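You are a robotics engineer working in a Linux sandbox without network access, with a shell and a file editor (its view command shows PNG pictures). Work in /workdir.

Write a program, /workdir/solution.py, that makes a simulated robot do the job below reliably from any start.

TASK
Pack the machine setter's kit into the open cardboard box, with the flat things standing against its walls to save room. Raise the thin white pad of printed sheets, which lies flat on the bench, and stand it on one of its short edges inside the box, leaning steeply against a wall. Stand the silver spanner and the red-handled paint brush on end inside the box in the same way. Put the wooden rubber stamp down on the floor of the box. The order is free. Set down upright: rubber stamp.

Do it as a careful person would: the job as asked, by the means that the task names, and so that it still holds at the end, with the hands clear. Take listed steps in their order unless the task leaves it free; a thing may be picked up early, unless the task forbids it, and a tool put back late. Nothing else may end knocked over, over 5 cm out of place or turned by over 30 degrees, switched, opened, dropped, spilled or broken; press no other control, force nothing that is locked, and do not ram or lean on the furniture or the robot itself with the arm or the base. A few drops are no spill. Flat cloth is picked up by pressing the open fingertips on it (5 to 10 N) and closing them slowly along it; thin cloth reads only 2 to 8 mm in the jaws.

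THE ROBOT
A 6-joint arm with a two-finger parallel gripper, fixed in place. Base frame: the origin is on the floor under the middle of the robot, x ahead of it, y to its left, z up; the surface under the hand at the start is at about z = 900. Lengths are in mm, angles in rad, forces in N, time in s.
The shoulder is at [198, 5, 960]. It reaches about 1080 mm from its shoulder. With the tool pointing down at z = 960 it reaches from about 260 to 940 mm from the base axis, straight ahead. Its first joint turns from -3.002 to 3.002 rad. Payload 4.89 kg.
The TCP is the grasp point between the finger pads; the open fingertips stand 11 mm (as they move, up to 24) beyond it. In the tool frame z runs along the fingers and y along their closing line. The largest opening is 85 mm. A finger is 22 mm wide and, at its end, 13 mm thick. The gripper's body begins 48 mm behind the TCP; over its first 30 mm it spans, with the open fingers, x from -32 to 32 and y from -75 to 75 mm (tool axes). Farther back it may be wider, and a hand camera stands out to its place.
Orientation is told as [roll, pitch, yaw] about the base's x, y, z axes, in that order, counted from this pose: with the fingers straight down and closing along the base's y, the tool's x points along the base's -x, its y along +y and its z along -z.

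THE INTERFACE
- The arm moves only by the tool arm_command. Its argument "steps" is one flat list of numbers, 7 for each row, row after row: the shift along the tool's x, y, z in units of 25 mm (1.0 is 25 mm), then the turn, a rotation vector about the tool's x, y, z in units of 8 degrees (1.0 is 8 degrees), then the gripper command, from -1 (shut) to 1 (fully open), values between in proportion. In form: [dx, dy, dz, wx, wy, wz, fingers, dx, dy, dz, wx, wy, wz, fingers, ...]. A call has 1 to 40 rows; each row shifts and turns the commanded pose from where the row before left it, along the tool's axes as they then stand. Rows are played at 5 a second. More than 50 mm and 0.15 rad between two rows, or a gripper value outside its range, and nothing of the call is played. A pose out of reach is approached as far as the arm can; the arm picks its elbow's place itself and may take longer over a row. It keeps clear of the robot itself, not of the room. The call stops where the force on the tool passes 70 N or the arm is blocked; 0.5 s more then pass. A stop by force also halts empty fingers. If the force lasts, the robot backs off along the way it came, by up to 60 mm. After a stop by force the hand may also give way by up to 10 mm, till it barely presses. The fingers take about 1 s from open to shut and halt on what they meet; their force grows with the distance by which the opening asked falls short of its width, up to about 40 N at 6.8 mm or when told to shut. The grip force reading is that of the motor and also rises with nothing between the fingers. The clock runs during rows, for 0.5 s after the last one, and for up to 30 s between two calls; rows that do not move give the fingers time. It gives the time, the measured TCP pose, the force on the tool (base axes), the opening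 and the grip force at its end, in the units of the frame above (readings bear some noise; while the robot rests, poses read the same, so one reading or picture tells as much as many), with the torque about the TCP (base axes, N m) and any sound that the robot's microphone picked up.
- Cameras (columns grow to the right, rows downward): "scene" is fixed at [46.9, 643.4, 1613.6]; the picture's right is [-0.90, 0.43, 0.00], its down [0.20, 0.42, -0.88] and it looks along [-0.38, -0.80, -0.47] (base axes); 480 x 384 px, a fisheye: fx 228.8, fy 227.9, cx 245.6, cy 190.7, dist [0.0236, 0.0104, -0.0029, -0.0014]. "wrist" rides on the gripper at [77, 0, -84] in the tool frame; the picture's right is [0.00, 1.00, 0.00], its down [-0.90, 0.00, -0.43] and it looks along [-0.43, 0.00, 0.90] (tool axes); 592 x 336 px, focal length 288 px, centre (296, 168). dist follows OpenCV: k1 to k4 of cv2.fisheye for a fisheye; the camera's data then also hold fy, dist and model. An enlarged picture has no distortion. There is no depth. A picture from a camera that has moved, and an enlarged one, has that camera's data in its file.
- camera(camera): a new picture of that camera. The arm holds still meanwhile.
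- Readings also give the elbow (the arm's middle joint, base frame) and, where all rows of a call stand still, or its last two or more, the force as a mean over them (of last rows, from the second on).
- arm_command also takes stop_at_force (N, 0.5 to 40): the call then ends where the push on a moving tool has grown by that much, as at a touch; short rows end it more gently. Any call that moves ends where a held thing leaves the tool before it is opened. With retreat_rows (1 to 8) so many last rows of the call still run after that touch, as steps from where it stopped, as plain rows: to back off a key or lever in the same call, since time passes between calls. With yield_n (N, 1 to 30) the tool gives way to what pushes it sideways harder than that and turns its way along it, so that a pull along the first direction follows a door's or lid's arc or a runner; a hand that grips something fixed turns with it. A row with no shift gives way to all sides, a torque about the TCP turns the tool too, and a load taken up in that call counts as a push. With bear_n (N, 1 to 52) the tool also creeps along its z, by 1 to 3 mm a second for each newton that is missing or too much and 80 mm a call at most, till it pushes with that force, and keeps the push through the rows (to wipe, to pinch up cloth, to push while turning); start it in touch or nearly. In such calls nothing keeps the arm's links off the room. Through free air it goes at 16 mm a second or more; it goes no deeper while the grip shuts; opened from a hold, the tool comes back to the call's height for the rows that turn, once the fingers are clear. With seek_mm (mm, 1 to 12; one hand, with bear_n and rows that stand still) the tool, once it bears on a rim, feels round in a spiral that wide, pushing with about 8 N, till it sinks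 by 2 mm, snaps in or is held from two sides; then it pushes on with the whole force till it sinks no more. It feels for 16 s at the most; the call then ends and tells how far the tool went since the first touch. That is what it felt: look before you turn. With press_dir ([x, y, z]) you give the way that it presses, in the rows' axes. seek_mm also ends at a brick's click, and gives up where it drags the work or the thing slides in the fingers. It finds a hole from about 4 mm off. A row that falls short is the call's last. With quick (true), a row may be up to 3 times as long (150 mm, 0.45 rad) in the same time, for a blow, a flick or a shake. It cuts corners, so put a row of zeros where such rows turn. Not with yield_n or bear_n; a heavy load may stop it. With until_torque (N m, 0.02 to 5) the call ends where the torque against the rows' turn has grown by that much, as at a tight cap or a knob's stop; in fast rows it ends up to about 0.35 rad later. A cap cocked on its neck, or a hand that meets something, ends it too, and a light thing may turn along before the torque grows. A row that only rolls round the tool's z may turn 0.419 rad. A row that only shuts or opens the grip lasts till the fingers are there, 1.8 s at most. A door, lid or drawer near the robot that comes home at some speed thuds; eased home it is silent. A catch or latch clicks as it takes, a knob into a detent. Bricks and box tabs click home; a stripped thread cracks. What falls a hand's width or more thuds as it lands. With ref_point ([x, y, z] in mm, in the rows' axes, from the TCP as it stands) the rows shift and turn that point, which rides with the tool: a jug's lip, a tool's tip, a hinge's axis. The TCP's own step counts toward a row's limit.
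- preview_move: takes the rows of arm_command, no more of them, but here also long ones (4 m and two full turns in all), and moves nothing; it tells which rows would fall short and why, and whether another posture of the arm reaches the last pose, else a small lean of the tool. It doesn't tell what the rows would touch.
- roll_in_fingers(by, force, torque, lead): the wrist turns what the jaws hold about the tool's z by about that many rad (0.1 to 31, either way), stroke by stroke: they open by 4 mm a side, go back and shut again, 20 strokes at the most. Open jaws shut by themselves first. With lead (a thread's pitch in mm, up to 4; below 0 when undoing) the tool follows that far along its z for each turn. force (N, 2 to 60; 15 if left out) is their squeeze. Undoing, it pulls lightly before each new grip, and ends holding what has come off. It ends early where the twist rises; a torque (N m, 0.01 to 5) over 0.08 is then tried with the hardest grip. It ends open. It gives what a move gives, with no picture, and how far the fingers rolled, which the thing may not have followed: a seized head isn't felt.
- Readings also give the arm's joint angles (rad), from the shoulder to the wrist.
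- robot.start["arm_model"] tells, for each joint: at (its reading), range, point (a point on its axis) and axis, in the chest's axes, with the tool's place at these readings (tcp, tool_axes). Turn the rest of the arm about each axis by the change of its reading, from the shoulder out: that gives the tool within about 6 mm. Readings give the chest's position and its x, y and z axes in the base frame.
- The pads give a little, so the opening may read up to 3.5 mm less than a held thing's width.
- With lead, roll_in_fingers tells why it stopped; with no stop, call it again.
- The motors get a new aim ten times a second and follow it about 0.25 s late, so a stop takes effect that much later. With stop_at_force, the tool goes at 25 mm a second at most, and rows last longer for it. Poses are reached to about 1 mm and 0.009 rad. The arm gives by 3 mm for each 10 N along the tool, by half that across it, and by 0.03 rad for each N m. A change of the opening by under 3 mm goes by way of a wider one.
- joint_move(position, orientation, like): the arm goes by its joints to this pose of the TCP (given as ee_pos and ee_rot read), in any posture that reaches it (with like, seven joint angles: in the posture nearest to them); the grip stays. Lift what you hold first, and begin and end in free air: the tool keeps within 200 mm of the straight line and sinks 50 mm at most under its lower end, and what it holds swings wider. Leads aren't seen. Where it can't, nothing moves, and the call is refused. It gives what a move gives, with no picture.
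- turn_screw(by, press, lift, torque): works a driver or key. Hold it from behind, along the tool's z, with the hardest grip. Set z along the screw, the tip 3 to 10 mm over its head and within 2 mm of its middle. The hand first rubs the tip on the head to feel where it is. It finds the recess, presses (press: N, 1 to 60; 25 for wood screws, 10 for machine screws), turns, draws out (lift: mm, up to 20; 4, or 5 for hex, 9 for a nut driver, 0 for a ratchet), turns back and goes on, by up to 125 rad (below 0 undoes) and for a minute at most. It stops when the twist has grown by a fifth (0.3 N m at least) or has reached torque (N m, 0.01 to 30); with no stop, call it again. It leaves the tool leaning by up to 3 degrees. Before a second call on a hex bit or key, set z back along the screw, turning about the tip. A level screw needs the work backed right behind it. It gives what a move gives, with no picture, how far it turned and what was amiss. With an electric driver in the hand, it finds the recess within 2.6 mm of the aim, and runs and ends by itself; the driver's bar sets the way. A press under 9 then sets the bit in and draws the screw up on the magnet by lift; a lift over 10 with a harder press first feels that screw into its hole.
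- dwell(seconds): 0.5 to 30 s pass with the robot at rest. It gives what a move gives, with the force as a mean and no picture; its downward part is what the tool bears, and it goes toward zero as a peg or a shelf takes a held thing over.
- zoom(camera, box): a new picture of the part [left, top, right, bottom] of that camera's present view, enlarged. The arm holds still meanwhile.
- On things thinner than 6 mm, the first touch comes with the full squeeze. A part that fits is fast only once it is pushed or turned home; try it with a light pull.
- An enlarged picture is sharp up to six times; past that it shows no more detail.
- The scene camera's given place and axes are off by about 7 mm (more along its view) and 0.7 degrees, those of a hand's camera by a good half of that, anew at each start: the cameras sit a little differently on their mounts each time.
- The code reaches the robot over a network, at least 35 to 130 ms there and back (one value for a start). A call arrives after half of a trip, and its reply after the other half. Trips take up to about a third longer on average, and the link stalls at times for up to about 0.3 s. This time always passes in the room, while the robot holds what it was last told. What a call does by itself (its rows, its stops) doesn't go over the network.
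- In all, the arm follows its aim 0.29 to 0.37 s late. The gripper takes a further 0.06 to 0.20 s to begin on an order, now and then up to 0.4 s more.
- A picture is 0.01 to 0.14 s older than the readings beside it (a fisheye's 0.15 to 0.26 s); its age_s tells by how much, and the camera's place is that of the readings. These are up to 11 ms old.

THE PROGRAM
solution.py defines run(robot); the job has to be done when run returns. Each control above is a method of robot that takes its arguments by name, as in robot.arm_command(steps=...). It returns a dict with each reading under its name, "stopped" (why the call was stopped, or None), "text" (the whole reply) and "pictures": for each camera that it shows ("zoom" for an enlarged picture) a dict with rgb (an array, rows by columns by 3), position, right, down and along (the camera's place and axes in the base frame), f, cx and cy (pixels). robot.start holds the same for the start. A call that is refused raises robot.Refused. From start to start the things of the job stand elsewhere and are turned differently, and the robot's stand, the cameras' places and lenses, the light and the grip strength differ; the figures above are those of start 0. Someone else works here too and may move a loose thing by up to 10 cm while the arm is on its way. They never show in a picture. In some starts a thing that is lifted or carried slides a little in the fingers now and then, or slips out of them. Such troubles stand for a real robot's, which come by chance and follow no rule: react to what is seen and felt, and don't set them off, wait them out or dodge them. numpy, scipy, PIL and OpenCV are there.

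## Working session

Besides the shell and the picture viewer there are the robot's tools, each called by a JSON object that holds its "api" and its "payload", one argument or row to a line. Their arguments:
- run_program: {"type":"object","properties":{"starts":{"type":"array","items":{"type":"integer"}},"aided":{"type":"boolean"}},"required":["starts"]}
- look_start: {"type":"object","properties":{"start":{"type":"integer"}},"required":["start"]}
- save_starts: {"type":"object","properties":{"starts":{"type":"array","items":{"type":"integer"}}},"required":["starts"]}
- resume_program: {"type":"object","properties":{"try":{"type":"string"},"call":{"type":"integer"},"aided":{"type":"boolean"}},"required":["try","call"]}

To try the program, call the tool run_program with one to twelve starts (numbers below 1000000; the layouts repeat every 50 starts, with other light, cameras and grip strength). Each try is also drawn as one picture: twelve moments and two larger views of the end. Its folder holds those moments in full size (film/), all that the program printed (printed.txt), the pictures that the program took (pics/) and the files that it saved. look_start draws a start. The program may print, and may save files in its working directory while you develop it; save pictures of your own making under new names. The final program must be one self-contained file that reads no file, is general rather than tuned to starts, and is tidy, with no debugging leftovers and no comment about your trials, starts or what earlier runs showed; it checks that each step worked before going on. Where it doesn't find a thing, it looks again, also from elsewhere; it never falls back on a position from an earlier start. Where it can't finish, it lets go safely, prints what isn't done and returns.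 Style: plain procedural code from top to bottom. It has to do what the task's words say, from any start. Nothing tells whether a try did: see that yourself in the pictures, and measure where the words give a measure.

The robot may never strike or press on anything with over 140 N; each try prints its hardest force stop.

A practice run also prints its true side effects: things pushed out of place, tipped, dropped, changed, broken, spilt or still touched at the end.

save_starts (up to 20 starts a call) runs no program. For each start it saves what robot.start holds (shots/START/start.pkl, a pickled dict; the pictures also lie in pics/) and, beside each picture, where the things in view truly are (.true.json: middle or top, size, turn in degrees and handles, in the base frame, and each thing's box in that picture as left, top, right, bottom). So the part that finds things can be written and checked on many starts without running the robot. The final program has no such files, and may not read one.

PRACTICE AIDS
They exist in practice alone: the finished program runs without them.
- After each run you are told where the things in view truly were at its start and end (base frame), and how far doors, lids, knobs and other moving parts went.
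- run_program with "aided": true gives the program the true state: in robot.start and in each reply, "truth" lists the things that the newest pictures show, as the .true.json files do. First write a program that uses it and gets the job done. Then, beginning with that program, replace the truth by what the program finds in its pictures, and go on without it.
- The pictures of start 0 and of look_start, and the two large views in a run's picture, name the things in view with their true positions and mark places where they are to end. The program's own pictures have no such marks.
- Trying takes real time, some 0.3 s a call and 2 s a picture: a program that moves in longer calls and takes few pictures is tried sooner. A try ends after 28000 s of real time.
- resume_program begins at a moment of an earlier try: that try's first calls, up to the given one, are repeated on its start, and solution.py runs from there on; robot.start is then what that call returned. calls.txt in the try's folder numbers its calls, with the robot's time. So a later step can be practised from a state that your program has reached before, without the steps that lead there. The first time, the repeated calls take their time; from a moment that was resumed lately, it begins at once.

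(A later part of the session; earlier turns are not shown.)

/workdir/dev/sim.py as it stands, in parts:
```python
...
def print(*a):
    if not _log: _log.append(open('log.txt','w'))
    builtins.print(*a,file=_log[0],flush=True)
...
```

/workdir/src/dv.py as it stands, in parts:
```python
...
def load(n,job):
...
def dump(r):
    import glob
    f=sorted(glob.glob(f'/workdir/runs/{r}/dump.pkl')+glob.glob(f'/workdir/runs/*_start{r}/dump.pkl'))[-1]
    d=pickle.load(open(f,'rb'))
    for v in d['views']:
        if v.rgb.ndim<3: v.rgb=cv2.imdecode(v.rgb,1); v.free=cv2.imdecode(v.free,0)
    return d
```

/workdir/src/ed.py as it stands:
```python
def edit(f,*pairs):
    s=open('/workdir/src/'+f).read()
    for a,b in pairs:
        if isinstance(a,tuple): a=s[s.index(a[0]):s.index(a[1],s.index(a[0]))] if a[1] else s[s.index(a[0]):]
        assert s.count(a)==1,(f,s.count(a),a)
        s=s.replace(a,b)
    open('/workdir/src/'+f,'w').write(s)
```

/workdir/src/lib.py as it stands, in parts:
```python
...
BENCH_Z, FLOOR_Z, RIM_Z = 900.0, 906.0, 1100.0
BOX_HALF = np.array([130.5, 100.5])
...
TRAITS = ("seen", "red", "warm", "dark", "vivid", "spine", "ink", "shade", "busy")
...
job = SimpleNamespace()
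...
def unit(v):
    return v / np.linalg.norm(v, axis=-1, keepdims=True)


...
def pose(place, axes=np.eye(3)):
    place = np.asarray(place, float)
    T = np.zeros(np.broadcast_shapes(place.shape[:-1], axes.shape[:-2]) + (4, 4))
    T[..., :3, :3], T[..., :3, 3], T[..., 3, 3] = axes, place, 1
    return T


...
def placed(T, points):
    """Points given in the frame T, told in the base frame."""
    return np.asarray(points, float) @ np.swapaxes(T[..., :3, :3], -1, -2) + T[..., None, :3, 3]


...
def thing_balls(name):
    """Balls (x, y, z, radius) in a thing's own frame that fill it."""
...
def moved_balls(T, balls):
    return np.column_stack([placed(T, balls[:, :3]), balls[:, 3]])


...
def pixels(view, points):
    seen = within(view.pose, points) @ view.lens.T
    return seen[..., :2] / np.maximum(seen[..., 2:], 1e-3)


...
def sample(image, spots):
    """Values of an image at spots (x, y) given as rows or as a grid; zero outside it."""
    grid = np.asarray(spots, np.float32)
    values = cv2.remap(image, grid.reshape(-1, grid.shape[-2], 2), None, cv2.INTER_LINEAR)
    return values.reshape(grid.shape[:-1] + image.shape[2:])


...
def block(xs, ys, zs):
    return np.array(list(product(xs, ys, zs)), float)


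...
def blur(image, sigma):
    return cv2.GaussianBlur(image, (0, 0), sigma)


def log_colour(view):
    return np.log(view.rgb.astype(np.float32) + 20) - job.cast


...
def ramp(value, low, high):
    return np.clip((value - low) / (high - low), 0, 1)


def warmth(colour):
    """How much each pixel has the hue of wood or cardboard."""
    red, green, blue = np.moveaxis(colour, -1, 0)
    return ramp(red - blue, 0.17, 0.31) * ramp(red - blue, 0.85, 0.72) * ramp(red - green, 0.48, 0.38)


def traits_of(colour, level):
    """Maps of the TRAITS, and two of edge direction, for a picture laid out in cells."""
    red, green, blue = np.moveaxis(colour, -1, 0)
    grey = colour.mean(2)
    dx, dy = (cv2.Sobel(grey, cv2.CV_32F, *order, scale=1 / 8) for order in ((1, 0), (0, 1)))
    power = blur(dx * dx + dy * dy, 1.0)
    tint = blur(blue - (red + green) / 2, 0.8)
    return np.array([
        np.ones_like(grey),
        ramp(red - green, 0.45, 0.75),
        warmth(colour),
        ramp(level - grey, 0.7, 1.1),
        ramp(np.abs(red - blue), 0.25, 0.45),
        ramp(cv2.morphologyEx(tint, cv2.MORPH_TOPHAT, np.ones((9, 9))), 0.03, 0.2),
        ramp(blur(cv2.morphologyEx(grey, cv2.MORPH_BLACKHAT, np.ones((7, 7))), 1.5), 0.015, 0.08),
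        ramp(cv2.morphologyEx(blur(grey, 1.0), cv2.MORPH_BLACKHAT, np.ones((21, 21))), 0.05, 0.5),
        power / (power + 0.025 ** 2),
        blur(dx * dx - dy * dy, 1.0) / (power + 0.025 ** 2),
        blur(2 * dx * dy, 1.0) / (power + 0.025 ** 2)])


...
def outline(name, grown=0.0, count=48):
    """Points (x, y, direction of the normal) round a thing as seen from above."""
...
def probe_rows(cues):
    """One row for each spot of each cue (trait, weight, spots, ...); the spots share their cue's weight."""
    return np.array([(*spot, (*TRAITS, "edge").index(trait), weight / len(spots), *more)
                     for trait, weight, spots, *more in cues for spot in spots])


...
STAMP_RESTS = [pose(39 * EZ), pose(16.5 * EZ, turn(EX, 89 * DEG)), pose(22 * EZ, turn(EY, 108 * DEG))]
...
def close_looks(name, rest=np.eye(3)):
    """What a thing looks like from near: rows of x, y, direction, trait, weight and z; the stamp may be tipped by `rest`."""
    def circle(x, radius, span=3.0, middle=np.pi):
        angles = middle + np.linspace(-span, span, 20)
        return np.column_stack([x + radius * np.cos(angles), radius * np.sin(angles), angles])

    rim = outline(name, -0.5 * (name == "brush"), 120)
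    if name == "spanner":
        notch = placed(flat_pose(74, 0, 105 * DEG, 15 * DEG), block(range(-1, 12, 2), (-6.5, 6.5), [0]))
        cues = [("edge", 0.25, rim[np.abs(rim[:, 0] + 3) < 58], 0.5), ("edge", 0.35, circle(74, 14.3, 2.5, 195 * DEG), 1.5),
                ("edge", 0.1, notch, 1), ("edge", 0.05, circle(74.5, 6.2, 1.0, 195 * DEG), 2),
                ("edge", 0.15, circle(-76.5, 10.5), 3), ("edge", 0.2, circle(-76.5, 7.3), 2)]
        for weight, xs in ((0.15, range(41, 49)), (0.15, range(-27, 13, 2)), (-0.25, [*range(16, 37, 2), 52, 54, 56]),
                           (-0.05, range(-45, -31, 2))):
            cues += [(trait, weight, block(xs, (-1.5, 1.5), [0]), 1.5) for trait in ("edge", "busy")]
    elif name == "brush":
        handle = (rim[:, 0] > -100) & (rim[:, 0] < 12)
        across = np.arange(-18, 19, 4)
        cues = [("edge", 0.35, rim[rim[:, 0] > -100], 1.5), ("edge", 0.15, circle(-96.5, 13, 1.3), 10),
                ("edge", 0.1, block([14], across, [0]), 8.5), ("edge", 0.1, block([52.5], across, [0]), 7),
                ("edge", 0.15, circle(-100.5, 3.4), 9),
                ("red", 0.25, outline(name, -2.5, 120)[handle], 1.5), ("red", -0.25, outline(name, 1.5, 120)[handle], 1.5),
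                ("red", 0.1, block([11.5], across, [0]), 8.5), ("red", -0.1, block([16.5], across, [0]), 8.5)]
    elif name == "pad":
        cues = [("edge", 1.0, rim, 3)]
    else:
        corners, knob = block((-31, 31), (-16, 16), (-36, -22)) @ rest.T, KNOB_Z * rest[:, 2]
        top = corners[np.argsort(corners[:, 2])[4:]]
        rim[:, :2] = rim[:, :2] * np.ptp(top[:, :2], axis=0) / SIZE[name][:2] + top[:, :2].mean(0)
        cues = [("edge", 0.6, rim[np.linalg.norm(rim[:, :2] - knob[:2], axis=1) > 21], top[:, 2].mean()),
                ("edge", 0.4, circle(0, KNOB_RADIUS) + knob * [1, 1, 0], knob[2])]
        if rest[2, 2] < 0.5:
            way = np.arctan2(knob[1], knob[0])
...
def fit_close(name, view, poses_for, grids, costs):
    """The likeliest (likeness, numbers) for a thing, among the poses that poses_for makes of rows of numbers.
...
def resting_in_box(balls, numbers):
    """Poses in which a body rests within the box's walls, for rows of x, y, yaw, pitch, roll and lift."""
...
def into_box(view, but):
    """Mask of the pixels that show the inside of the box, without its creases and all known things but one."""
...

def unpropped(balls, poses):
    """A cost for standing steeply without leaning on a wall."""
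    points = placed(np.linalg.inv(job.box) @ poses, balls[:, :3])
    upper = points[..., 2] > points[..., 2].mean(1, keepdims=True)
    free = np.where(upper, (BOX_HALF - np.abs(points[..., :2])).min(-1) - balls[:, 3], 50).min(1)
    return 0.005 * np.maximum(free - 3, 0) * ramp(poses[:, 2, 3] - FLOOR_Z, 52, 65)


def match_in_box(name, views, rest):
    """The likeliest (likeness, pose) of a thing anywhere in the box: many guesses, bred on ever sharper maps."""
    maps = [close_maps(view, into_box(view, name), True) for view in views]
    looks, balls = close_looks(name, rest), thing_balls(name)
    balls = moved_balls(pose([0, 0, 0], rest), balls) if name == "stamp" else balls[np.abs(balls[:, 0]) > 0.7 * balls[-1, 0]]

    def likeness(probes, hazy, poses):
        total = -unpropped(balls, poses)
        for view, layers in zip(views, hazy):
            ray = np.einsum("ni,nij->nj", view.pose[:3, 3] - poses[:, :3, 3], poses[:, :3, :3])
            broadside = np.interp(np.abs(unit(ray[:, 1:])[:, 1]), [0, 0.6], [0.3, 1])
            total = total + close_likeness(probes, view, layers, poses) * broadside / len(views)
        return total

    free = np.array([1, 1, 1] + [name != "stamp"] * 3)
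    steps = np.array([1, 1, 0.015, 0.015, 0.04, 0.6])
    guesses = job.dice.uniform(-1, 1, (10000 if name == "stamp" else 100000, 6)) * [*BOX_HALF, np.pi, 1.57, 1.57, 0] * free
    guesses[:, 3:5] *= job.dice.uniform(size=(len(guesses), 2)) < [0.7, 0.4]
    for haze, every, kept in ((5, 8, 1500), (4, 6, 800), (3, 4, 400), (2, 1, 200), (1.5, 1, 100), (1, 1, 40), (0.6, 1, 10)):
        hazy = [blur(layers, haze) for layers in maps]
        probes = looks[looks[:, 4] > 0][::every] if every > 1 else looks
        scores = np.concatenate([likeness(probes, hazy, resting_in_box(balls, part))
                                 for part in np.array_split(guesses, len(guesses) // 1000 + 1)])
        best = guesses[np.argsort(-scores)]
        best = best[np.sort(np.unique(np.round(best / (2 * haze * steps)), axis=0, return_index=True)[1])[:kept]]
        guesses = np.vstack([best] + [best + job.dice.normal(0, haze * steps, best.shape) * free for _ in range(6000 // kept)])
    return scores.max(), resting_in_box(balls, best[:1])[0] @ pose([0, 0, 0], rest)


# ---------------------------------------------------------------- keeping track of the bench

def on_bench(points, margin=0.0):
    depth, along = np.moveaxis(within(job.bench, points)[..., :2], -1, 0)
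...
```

View /workdir/tmp.png

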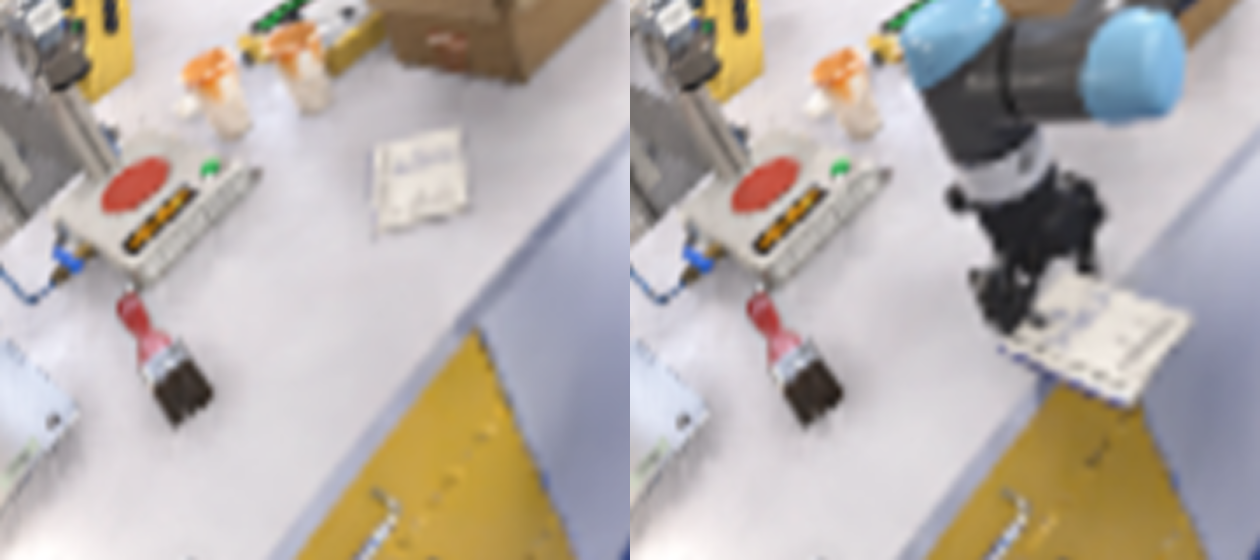

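```bash
cd /workdir/src; cat > v13.py <<'E'
from dv import *
import lib as L
D=pickle.load(open('/workdir/data/box2.pkl','rb'))
def unpack(v):
    if v.rgb.ndim<3: v.rgb=cv2.imdecode(v.rgb,1); v.free=cv2.imdecode(v.free,0)
    return v
t1=[];t2=[]
for k in map(int,sys.argv[1:]):
    r,s,vs,tr,cast=D[k]; v=unpack(vs[0]); L.job.cast=cast; L.job.box=v.box; L.job.things={}; L.job.lost=set()
    col=L.blur(L.log_colour(v),0.8); m=L.into_box(v,None)>0
    tint=col[...,0]-col[...,2]; med=np.median(tint[m]); print(k,r,round(med,2),np.percentile(tint[m],[10,90]).round(2))
    c=tuple(map(float,L.pixels(v,v.box[:3,3]+60*L.EZ)))
    t1.append(np.uint8(255*(cv2.getRectSubPix(v.rgb,(250,220),c)/255)**0.7))
    t2.append(cv2.applyColorMap(np.uint8(np.clip(128+(cv2.getRectSubPix(np.float32(tint-med),(250,220),c))*300,0,255)),cv2.COLORMAP_JET)[...,::-1])
n=6; rows=[]
for i in range(0,len(t1),n): rows+=[np.hstack(t1[i:i+n]),np.hstack(t2[i:i+n])]
cv2.imwrite('/workdir/tmp.png',np.vstack(rows)[...,::-1])
E
python v13.py 9 22 27 34 36 41 45 52 57 61 64 47
```

```text
9 028_start105 0.41 [0.35 0.46]
22 028_start107 0.41 [0.36 0.48]
27 029_start111 0.41 [0.38 0.44]
34 029_start123 0.4 [0.29 0.48]
36 029_start135 0.4 [0.36 0.44]
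41 033_start134 0.41 [0.32 0.48]
45 033_start137 0.41 [0.3  0.49]
52 034_start145 0.42 [0.39 0.48]
57 034_start147 0.4 [0.12 0.45]
61 034_start149 0.41 [0.37 0.47]
64 034_start150 0.39 [0.12 0.47]
47 033_start138 0.42 [0.4  0.45]
```

View /workdir/tmp.png

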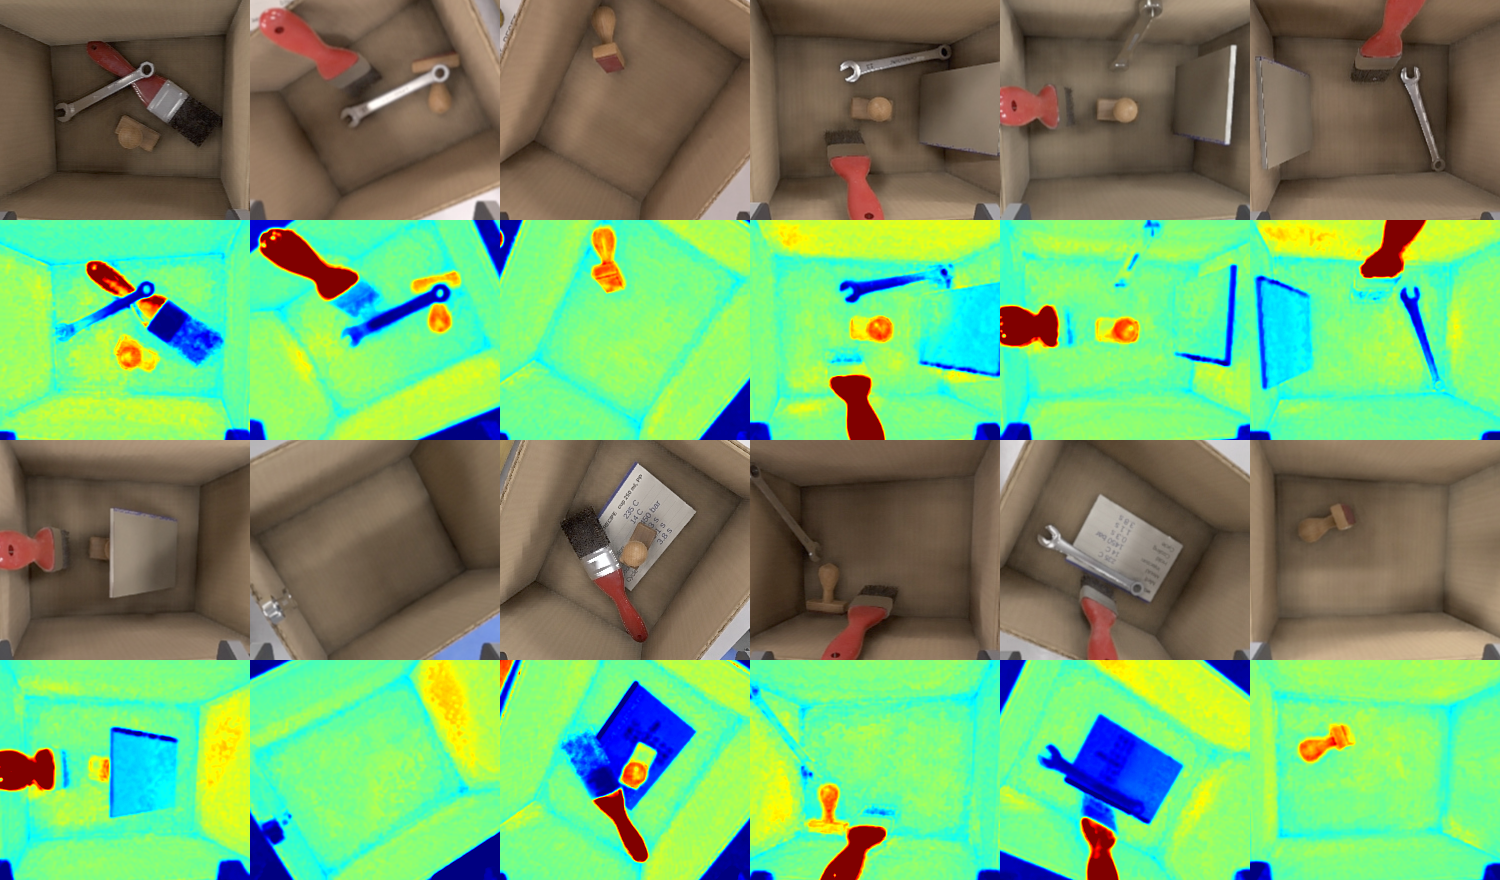

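```bash
cd /workdir/src; cat ed.py; cp -r /workdir/src /workdir/dev/src_0330 2>/dev/null; grep -n "TRAITS" a_head.py b_pics.py c_*.py d_*.py | cut -c1-140; grep -n "close_looks\|close_maps\|fit_close" c_*.py d_*.py | cut -c1-150; tail -n +130 c_find.py | tail -n 30 | head -5
```

```text
def edit(f,*pairs):
    s=open('/workdir/src/'+f).read()
    for a,b in pairs:
        if isinstance(a,tuple): a=s[s.index(a[0]):s.index(a[1],s.index(a[0]))] if a[1] else s[s.index(a[0]):]
        assert s.count(a)==1,(f,s.count(a),a)
        s=s.replace(a,b)
    open('/workdir/src/'+f,'w').write(s)
a_head.py:55:TRAITS = ("seen", "red", "warm", "dark", "vivid", "spine", "ink", "shade", "busy")
c_find.py:16:    """Maps of the TRAITS, and two of edge direction, for a picture laid out in cells."""
c_find.py:40:    sums = np.zeros((len(TRAITS) + 2,) + x.shape, np.float32)
c_find.py:78:    return np.array([(*spot, (*TRAITS, "edge").index(trait), weight / len(spots), *more)
c_find.py:115:    layers = looks[:, 3] + np.where(looks[:, 3] == len(TRAITS), direction, 0)
c_grip.py:79:    traits = [looks[:, 3] == TRAITS.index(trait) for trait in ("red", "busy")]
c_grip.py:21:def close_looks(name, rest=np.eye(3)):
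c_grip.py:63:def close_maps(view, mask, faint=False):
c_grip.py:83:def fit_close(name, view, poses_for, grids, costs):
c_grip.py:88:    looks, maps = close_looks(name), close_maps(view, view.free)
c_grip.py:106:        likeness, numbers = fit_close("spanner", view, poses, grids, np.zeros(3))
c_grip.py:123:    likeness, numbers = fit_close(job.held, view, lambda numbers: view.tool @ grips(numbers), grids, costs)
c_grip.py:139:    likeness, numbers = fit_close(name, view, poses, grids, [0.002, 0.002, 0.003, 0.003])
c_hbox.py:48:    maps = [close_maps(view, into_box(view, name), True) for view in views]
c_hbox.py:49:    looks, balls = close_looks(name, rest), thing_balls(name)
        cuts = [cut_out(views[k], woods[k], masks[k], seed) for k in order]
        cuts = [cut for cut in cuts if cut.free[40:70, 40:70].mean() > 0.4][:4]
        trials = [(stamp_likeness(cuts, flat_pose(*seed[:2], BENCH_Z, yaw) @ rest), yaw, rest)
                  for rest in STAMP_RESTS for yaw in np.arange(12) * np.pi / 6]
        for likeness, yaw, rest in sorted(trials, key=lambda trial: -trial[0])[:4]:
```

```bash
cd /workdir/src; python - <<'E'
from ed import edit
edit('a_head.py',('TRAITS = ("seen", "red", "warm", "dark", "vivid", "spine", "ink", "shade", "busy")','TRAITS = ("seen", "red", "warm", "pale", "busy", "dark", "vivid", "spine", "ink", "shade")'))
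edit('c_find.py',('''        warmth(colour),
        ramp(level''','''        warmth(colour),
        ramp(cv2.morphologyEx(blur(grey, 1.0), cv2.MORPH_TOPHAT, np.ones((21, 21))), 0.1, 0.6),
        power / (power + 0.025 ** 2),
        ramp(level'''),('''0.05, 0.5),
        power / (power + 0.025 ** 2),
''','''0.05, 0.5),
'''))
edit('c_grip.py',
('''    rim = outline(name, -0.5 * (name == "brush"), 120)
    if name == "spanner":''','''    rim = outline(name.split()[0], -0.5 * (name == "brush"), 120)
    if name.startswith("spanner"):'''),
('''        for weight, xs in ((0.15, range(41, 49))''','''        if name == "spanner back":
            return probe_rows(cues) * [1, -1, -1, 1, 1.15, 1]
        for weight, xs in ((0.15, range(41, 49))'''),
(('def close_maps(','def fit_close('),'''def close_maps(view, mask, boxed=False):
    """Maps of the first five TRAITS in a view, and two of edge direction.

    In the box, fine edges count more than shading, and warm and pale are measured against the cardboard.
    """
    colour = blur(log_colour(view), 0.6)
    grey = colour.mean(2, keepdims=True)
    traits = traits_of(colour - grey + 3.5 * (grey - blur(grey, 2.0)[..., None]) if boxed else colour, 0)
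    if boxed:
        tint = colour[..., 0] - colour[..., 2]
        tint -= np.median(tint[mask > 0])
        traits[2:4] = ramp(tint, 0.04, 0.13) * ramp(colour[..., 0] - colour[..., 1], 0.48, 0.38), ramp(-tint, 0.04, 0.14)
    return np.dstack(traits[[0, 1, 2, 3, 4, -2, -1]]) * mask[..., None]


def close_likeness(looks, view, maps, poses):
    """How well a thing that has these looks fits the maps of a view, for each of these poses."""
    points = looks[:, [0, 1, 5]]
    ahead = points + np.column_stack([-np.sin(looks[:, 2]), np.cos(looks[:, 2]), 0 * looks[:, 2]])
    spots = pixels(view, placed(poses, points))
    u, v = np.moveaxis(unit(pixels(view, placed(poses, ahead)) - spots), -1, 0)
    values = sample(maps, spots)
    values[..., 5] = values[..., 5] * (v * v - u * u) - values[..., 6] * 2 * u * v + 0.25 * (1 - values[..., 0])
    return values[:, np.arange(len(looks)), np.minimum(looks[:, 3], 5).astype(int)] @ looks[:, 4]


def faces(name):
    """The looks that a thing can have: the pad and the spanner look different from behind."""
    return (name, name + " back") if name in ("pad", "spanner") else (name,)


'''),
('''    looks, maps = close_looks(name), close_maps(view, view.free)

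    def likeness(numbers):
        return close_likeness(looks, view, maps, poses_for(numbers)) - np.abs(numbers) @ costs
''','''    looks, maps = [close_looks(face) for face in faces(name)], close_maps(view, view.free)

    def likeness(numbers):
        poses = poses_for(numbers)
        return np.max([close_likeness(face, view, maps, poses) for face in looks], 0) - np.abs(numbers) @ costs
'''),
('    elif name == "pad":\n        cues = [("edge", 1.0, rim, 3)]','    elif name.startswith("pad"):\n        cues = [("edge", 1.0, rim, 3)]'))
edit('c_hbox.py',(('def unpropped(',None),'''def unpropped(balls, poses):
    """A cost for standing steeply without leaning on a wall, unless a thing stands plumb."""
    points = placed(np.linalg.inv(job.box) @ poses, balls[:, :3])
    upper = points[..., 2] > points[..., 2].mean(1, keepdims=True)
    free = np.where(upper, (BOX_HALF - np.abs(points[..., :2])).min(-1) - balls[:, 3], 50).min(1)
    slack = np.minimum(free - 3, 300 * np.abs(poses[:, 2, 2]) + 5)
    return 0.005 * np.clip(slack, 0, 25) * ramp(poses[:, 2, 3] - FLOOR_Z, 52, 65)


def box_looks(face, rest):
    """A thing's close looks, and how its colour differs from the cardboard."""
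    name = face.split()[0]
    if name == "stamp":
        cues = [("warm", 0.4 / 14, [point * [1, 1, 0]], point[2]) for point in thing_balls(name)[[*range(11), 10, 10, 10], :3] @ rest.T]
    elif name == "brush":
        cues = [("red", 0.15, block(range(-95, 6, 10), [0], [0]), 0)]
    else:
        body = block(range(-66, 67, 6), [0], [0]) if name == "spanner" else block(range(-60, 61, 20), range(-40, 41, 20), [0])
        cues = [("pale", 0.4, body, 2), ("pale", -0.3, outline(name, 8), 2)]
    return np.vstack([close_looks(face, rest), probe_rows(cues)])


def match_in_box(face, views, rest):
    """The likeliest (likeness, pose) of a thing anywhere in the box: many guesses, bred on ever sharper maps."""
    name = face.split()[0]
    maps = [close_maps(view, into_box(view, name), True) for view in views]
    looks, balls = box_looks(face, rest), thing_balls(name)
    balls = moved_balls(pose([0, 0, 0], rest), balls) if name == "stamp" else balls[np.abs(balls[:, 0]) > 0.7 * balls[-1, 0]]

    def likeness(probes, hazy, poses):
        total = -unpropped(balls, poses)
        for view, layers in zip(views, hazy):
            ray = np.einsum("ni,nij->nj", view.pose[:3, 3] - poses[:, :3, 3], poses[:, :3, :3])
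            broadside = np.interp(np.abs(unit(ray[:, 1:])[:, 1]), [0, 0.6], [0.3, 1])
            total = total + close_likeness(probes, view, layers, poses) * broadside / len(views)
        return total

    free = np.array([1, 1, 1] + [name != "stamp"] * 3)
    steps = np.array([1, 1, 0.015, 0.015, 0.04, 0.6])
    guesses = job.dice.uniform(-1, 1, (10000 if name == "stamp" else 100000, 6)) * [*BOX_HALF, np.pi, 1.57, 1.57, 0] * free
    guesses[:, 3:5] *= job.dice.uniform(size=(len(guesses), 2)) < [0.7, 0.4]
    for haze, every, kept in ((5, 8, 1500), (4, 6, 800), (3, 4, 400), (2, 1, 200), (1.5, 1, 100), (1, 1, 40), (0.6, 1, 10)):
        hazy = [blur(layers, haze) for layers in maps]
        probes = looks[::every] if every == 1 else looks[(looks[:, 4] > 0) | (looks[:, 3] < 4)][::every]
        scores = np.concatenate([likeness(probes, hazy, resting_in_box(balls, part))
                                 for part in np.array_split(guesses, len(guesses) // 1000 + 1)])
        best = guesses[np.argsort(-scores)]
        best = best[np.sort(np.unique(np.round(best / (2 * haze * steps)), axis=0, return_index=True)[1])[:kept]]
        guesses = np.vstack([best] + [best + job.dice.normal(0, haze * steps, best.shape) * free for _ in range(6000 // kept)])
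    return scores.max(), resting_in_box(balls, best[:1])[0] @ pose([0, 0, 0], rest)


def likeliest_in_box(name, views):
    rests = [rest[:3, :3] for rest in STAMP_RESTS] if name == "stamp" else [np.eye(3)]
    kinds = product(faces(name) if name == "spanner" else [name], rests)
    return max((match_in_box(face, views, rest) for face, rest in kinds), key=lambda entry: entry[0])
'''))
E
sh mk.sh; cat > t35.py <<'E'
# t35.py names sets... : in-box matcher on data/box2.pkl; other things are found first (brush, pad, stamp, spanner order), as far as they are truly in the box
from dv import *
from lib import *
import lib as L, os
exec(os.environ.get('X',''),L.__dict__)
D=pickle.load(open('/workdir/data/box2.pkl','rb'))
try: C=pickle.load(open('/workdir/data/box2c.pkl','rb'))
except Exception: C={}
for k in map(int,sys.argv[2:]):
    r,s,vs,tr,cast=D[k]
    for v in vs:
        if v.rgb.ndim<3: v.rgb=cv2.imdecode(v.rgb,1); v.free=cv2.imdecode(v.free,0)
    job.cast=cast; job.box=vs[0].box; job.dice=np.random.default_rng(1); job.lost=set(); o=f'{k} {r[:3]}_{r[9:]}'
    for name in ('brush','pad','stamp','spanner'):
        if name not in sys.argv[1]: continue
        job.things={n:T for n,T in vs[0].things.items() if n in tr and np.linalg.norm(T[:3,3]-tr[n]['centre'])<10}
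        job.things.update({n:T for (kk,n),T in C.items() if kk==k})
        t0=time.time(); l,T=likeliest_in_box(name,vs); t=tr.get(name); tl=round(np.degrees(np.arccos(T[2,2])))
        if t is None: o+=f' | no {name} {l:.2f} ({tl})'
        else:
            e=np.linalg.norm(T[:3,3]-t['centre']); o+=f" | {name.upper() if e>8 else name} {l:.2f} e{e:.0f} {tl}/{t['tilt']}"
            if e<8: C[k,name]=T
    print(o,f'{time.time()-t0:.0f}s',flush=True)
try: C={**pickle.load(open('/workdir/data/box2c.pkl','rb')),**C}
except Exception: pass
pickle.dump(C,open('/workdir/data/box2c.pkl','wb'))
E
export OMP_NUM_THREADS=1 OPENBLAS_NUM_THREADS=1
(timeout 560 python t35.py brush,pad,stamp,spanner 0 3 9 16 17 18 22 27 31 33 34 35 36 37 > /tmp/a.txt 2>&1 &
timeout 560 python t35.py brush,pad,stamp,spanner 38 39 40 41 42 45 47 49 52 55 57 59 61 64 > /tmp/b.txt 2>&1; wait); cat /tmp/a.txt /tmp/b.txt
```

```text
0 028_105 | no brush 0.27 (89) | no pad 0.27 (88) | stamp 1.01 e2 89/89 | no spanner 0.35 (41) 42s
3 028_105 | brush 0.77 e3 3/179 | no pad 0.36 (2) | stamp 0.88 e1 0/0 | no spanner 0.38 (38) 39s
9 028_105 | brush 0.68 e2 2/179 | no pad 0.45 (34) | stamp 0.96 e2 0/0 | spanner 1.11 e4 7/174 41s
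16 028_105 | no brush 0.29 (84) | no pad 0.44 (45) | stamp 1.01 e3 0/0 | spanner 1.35 e4 7/179 42s
17 028_106 | no brush 0.27 (88) | no pad 0.23 (90) | stamp 0.87 e8 89/107 | no spanner 0.33 (72) 35s
38 033_134 | no brush 0.25 (93) | no pad 0.27 (92) | no stamp 0.20 (108) | no spanner 0.32 (93) 43s
39 033_134 | brush 0.61 e2 75/76 | pad 0.88 e7 73/106 | no stamp 0.27 (108) | spanner 0.60 e1 76/75 40s
40 033_134 | brush 0.61 e1 75/77 | pad 0.92 e5 72/107 | no stamp 0.33 (108) | spanner 0.65 e3 70/76 40s
41 033_134 | brush 0.61 e1 75/77 | pad 0.91 e6 72/107 | no stamp 0.40 (108) | spanner 1.18 e3 5/179 41s
42 033_135 | brush 0.70 e2 74/75 | pad 0.77 e6 73/106 | stamp 0.99 e2 0/0 | no spanner 0.34 (47) 36s
```

```bash
cd /workdir/src; ls -la; wc -l a_head.py b_pics.py c_find.py c_grip.py c_hbox.py d_1know.py d_2plan.py d_3act.py; cat mk.sh
```

```text
total 604
drwxr-xr-x  2 agent agent   4096 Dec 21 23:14 .
drwxr-xr-x 11 agent agent   4096 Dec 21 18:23 ..
-rw-r--r--  1 agent agent  22145 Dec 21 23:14 a_head.py
-rw-r--r--  1 agent agent  10803 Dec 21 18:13 b_pics.py
-rw-r--r--  1 agent agent  12661 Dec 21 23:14 c_find.py
-rw-r--r--  1 agent agent   8761 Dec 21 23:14 c_grip.py
-rw-r--r--  1 agent agent   5216 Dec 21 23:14 c_hbox.py
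-rw-r--r--  1 agent agent 104490 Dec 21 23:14 core.py
-rw-r--r--  1 agent agent   9607 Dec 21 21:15 d_1know.py
-rw-r--r--  1 agent agent  24177 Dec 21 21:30 d_2plan.py
-rw-r--r--  1 agent agent  11120 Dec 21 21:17 d_3act.py
-rw-r--r--  1 agent agent   2862 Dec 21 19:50 dv.py
-rw-r--r--  1 agent agent    301 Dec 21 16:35 ed.py
-rw-r--r--  1 agent agent    337 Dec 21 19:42 lg.sh
-rw-r--r--  1 agent agent 104509 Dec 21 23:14 lib.py
-rw-r--r--  1 agent agent    234 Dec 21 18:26 mk.sh
-rw-r--r--  1 agent agent    867 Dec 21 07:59 prep.py
-rw-r--r--  1 agent agent   1233 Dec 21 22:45 prep2.py
-rw-r--r--  1 agent agent   1538 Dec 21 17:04 st.py
-rw-r--r--  1 agent agent    612 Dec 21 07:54 t.py
-rw-r--r--  1 agent agent    821 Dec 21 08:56 t10.py
-rw-r--r--  1 agent agent   1731 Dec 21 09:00 t11.py
-rw-r--r--  1 agent agent    835 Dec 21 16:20 t12.py
-rw-r--r--  1 agent agent    919 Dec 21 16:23 t13.py
-rw-r--r--  1 agent agent   1032 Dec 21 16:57 t14.py
-rw-r--r--  1 agent agent    645 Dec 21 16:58 t15.py
-rw-r--r--  1 agent agent    709 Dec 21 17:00 t16.py
-rw-r--r--  1 agent agent    544 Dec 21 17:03 t17.py
-rw-r--r--  1 agent agent   1000 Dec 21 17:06 t18.py
-rw-r--r--  1 agent agent    966 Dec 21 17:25 t19.py
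-rw-r--r--  1 agent agent   1237 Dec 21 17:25 t20.py
-rw-r--r--  1 agent agent    752 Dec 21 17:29 t21.py
-rw-r--r--  1 agent agent    502 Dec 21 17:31 t22.py
-rw-r--r--  1 agent agent    689 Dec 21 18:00 t23.py
-rw-r--r--  1 agent agent    704 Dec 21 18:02 t24.py
-rw-r--r--  1 agent agent    867 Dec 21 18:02 t25.py
-rw-r--r--  1 agent agent    912 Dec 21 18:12 t26.py
-rw-r--r--  1 agent agent    978 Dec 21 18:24 t27.py
-rw-r--r--  1 agent agent   1360 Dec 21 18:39 t28.py
-rw-r--r--  1 agent agent   1423 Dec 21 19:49 t29.py
-rw-r--r--  1 agent agent    802 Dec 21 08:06 t3.py
-rw-r--r--  1 agent agent    927 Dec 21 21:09 t30.py
-rw-r--r--  1 agent agent    528 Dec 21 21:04 t31.py
-rw-r--r--  1 agent agent    650 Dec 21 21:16 t32.py
-rw-r--r--  1 agent agent   2291 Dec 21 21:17 t33.py
-rw-r--r--  1 agent agent    896 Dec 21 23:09 t34.py
-rw-r--r--  1 agent agent   1463 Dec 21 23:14 t35.py
-rw-r--r--  1 agent agent    336 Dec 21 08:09 t4.py
-rw-r--r--  1 agent agent   1099 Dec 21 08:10 t5.py
-rw-r--r--  1 agent agent   1399 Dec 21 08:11 t6.py
-rw-r--r--  1 agent agent   1278 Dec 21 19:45 t7.py
-rw-r--r--  1 agent agent    383 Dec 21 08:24 t8.py
-rw-r--r--  1 agent agent    733 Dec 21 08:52 t9.py
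-rw-r--r--  1 agent agent    997 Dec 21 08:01 v1.py
-rw-r--r--  1 agent agent    615 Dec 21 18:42 v10.py
-rw-r--r--  1 agent agent    890 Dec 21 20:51 v11.py
-rw-r--r--  1 agent agent    669 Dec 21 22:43 v12.py
-rw-r--r--  1 agent agent    957 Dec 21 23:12 v13.py
-rw-r--r--  1 agent agent    460 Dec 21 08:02 v2.py
-rw-r--r--  1 agent agent    932 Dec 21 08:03 v3.py
-rw-r--r--  1 agent agent    700 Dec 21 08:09 v4.py
-rw-r--r--  1 agent agent    398 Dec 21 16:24 v5.py
-rw-r--r--  1 agent agent    404 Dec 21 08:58 v6.py
-rw-r--r--  1 agent agent    796 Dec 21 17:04 v7.py
-rw-r--r--  1 agent agent    957 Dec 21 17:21 v8.py
-rw-r--r--  1 agent agent    713 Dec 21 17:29 v9.py
-rw-r--r--  1 agent agent    892 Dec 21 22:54 x_data.py
-rw-r--r--  1 agent agent   4886 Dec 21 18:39 x_dev.py
-rw-r--r--  1 agent agent    856 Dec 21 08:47 x_drift.py
-rw-r--r--  1 agent agent    968 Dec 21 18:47 x_drop.py
-rw-r--r--  1 agent agent   1104 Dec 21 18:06 x_drop0.py
-rw-r--r--  1 agent agent   1218 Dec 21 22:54 x_drop2.py
-rw-r--r--  1 agent agent   1164 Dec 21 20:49 x_hand.py
-rw-r--r--  1 agent agent    983 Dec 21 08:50 x_mast.py
-rw-r--r--  1 agent agent   1200 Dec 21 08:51 x_prev.py
-rw-r--r--  1 agent agent   2503 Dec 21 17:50 x_probe.py
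-rw-r--r--  1 agent agent   1055 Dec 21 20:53 x_res.py
-rw-r--r--  1 agent agent    582 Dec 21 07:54 x_survey.py
   509 a_head.py
   226 b_pics.py
   242 c_find.py
   155 c_grip.py
    93 c_hbox.py
   221 d_1know.py
   468 d_2plan.py
   296 d_3act.py
  2210 total
cd /workdir/src && cat a_head.py b_pics.py c_find.py c_grip.py c_hbox.py d_*.py > core.py && (cat core.py; echo; echo 'def log(*a): pass') > lib.py && cat core.py ${1:-x_dev.py} > ../solution.py && python -m py_compile ../solution.py
```

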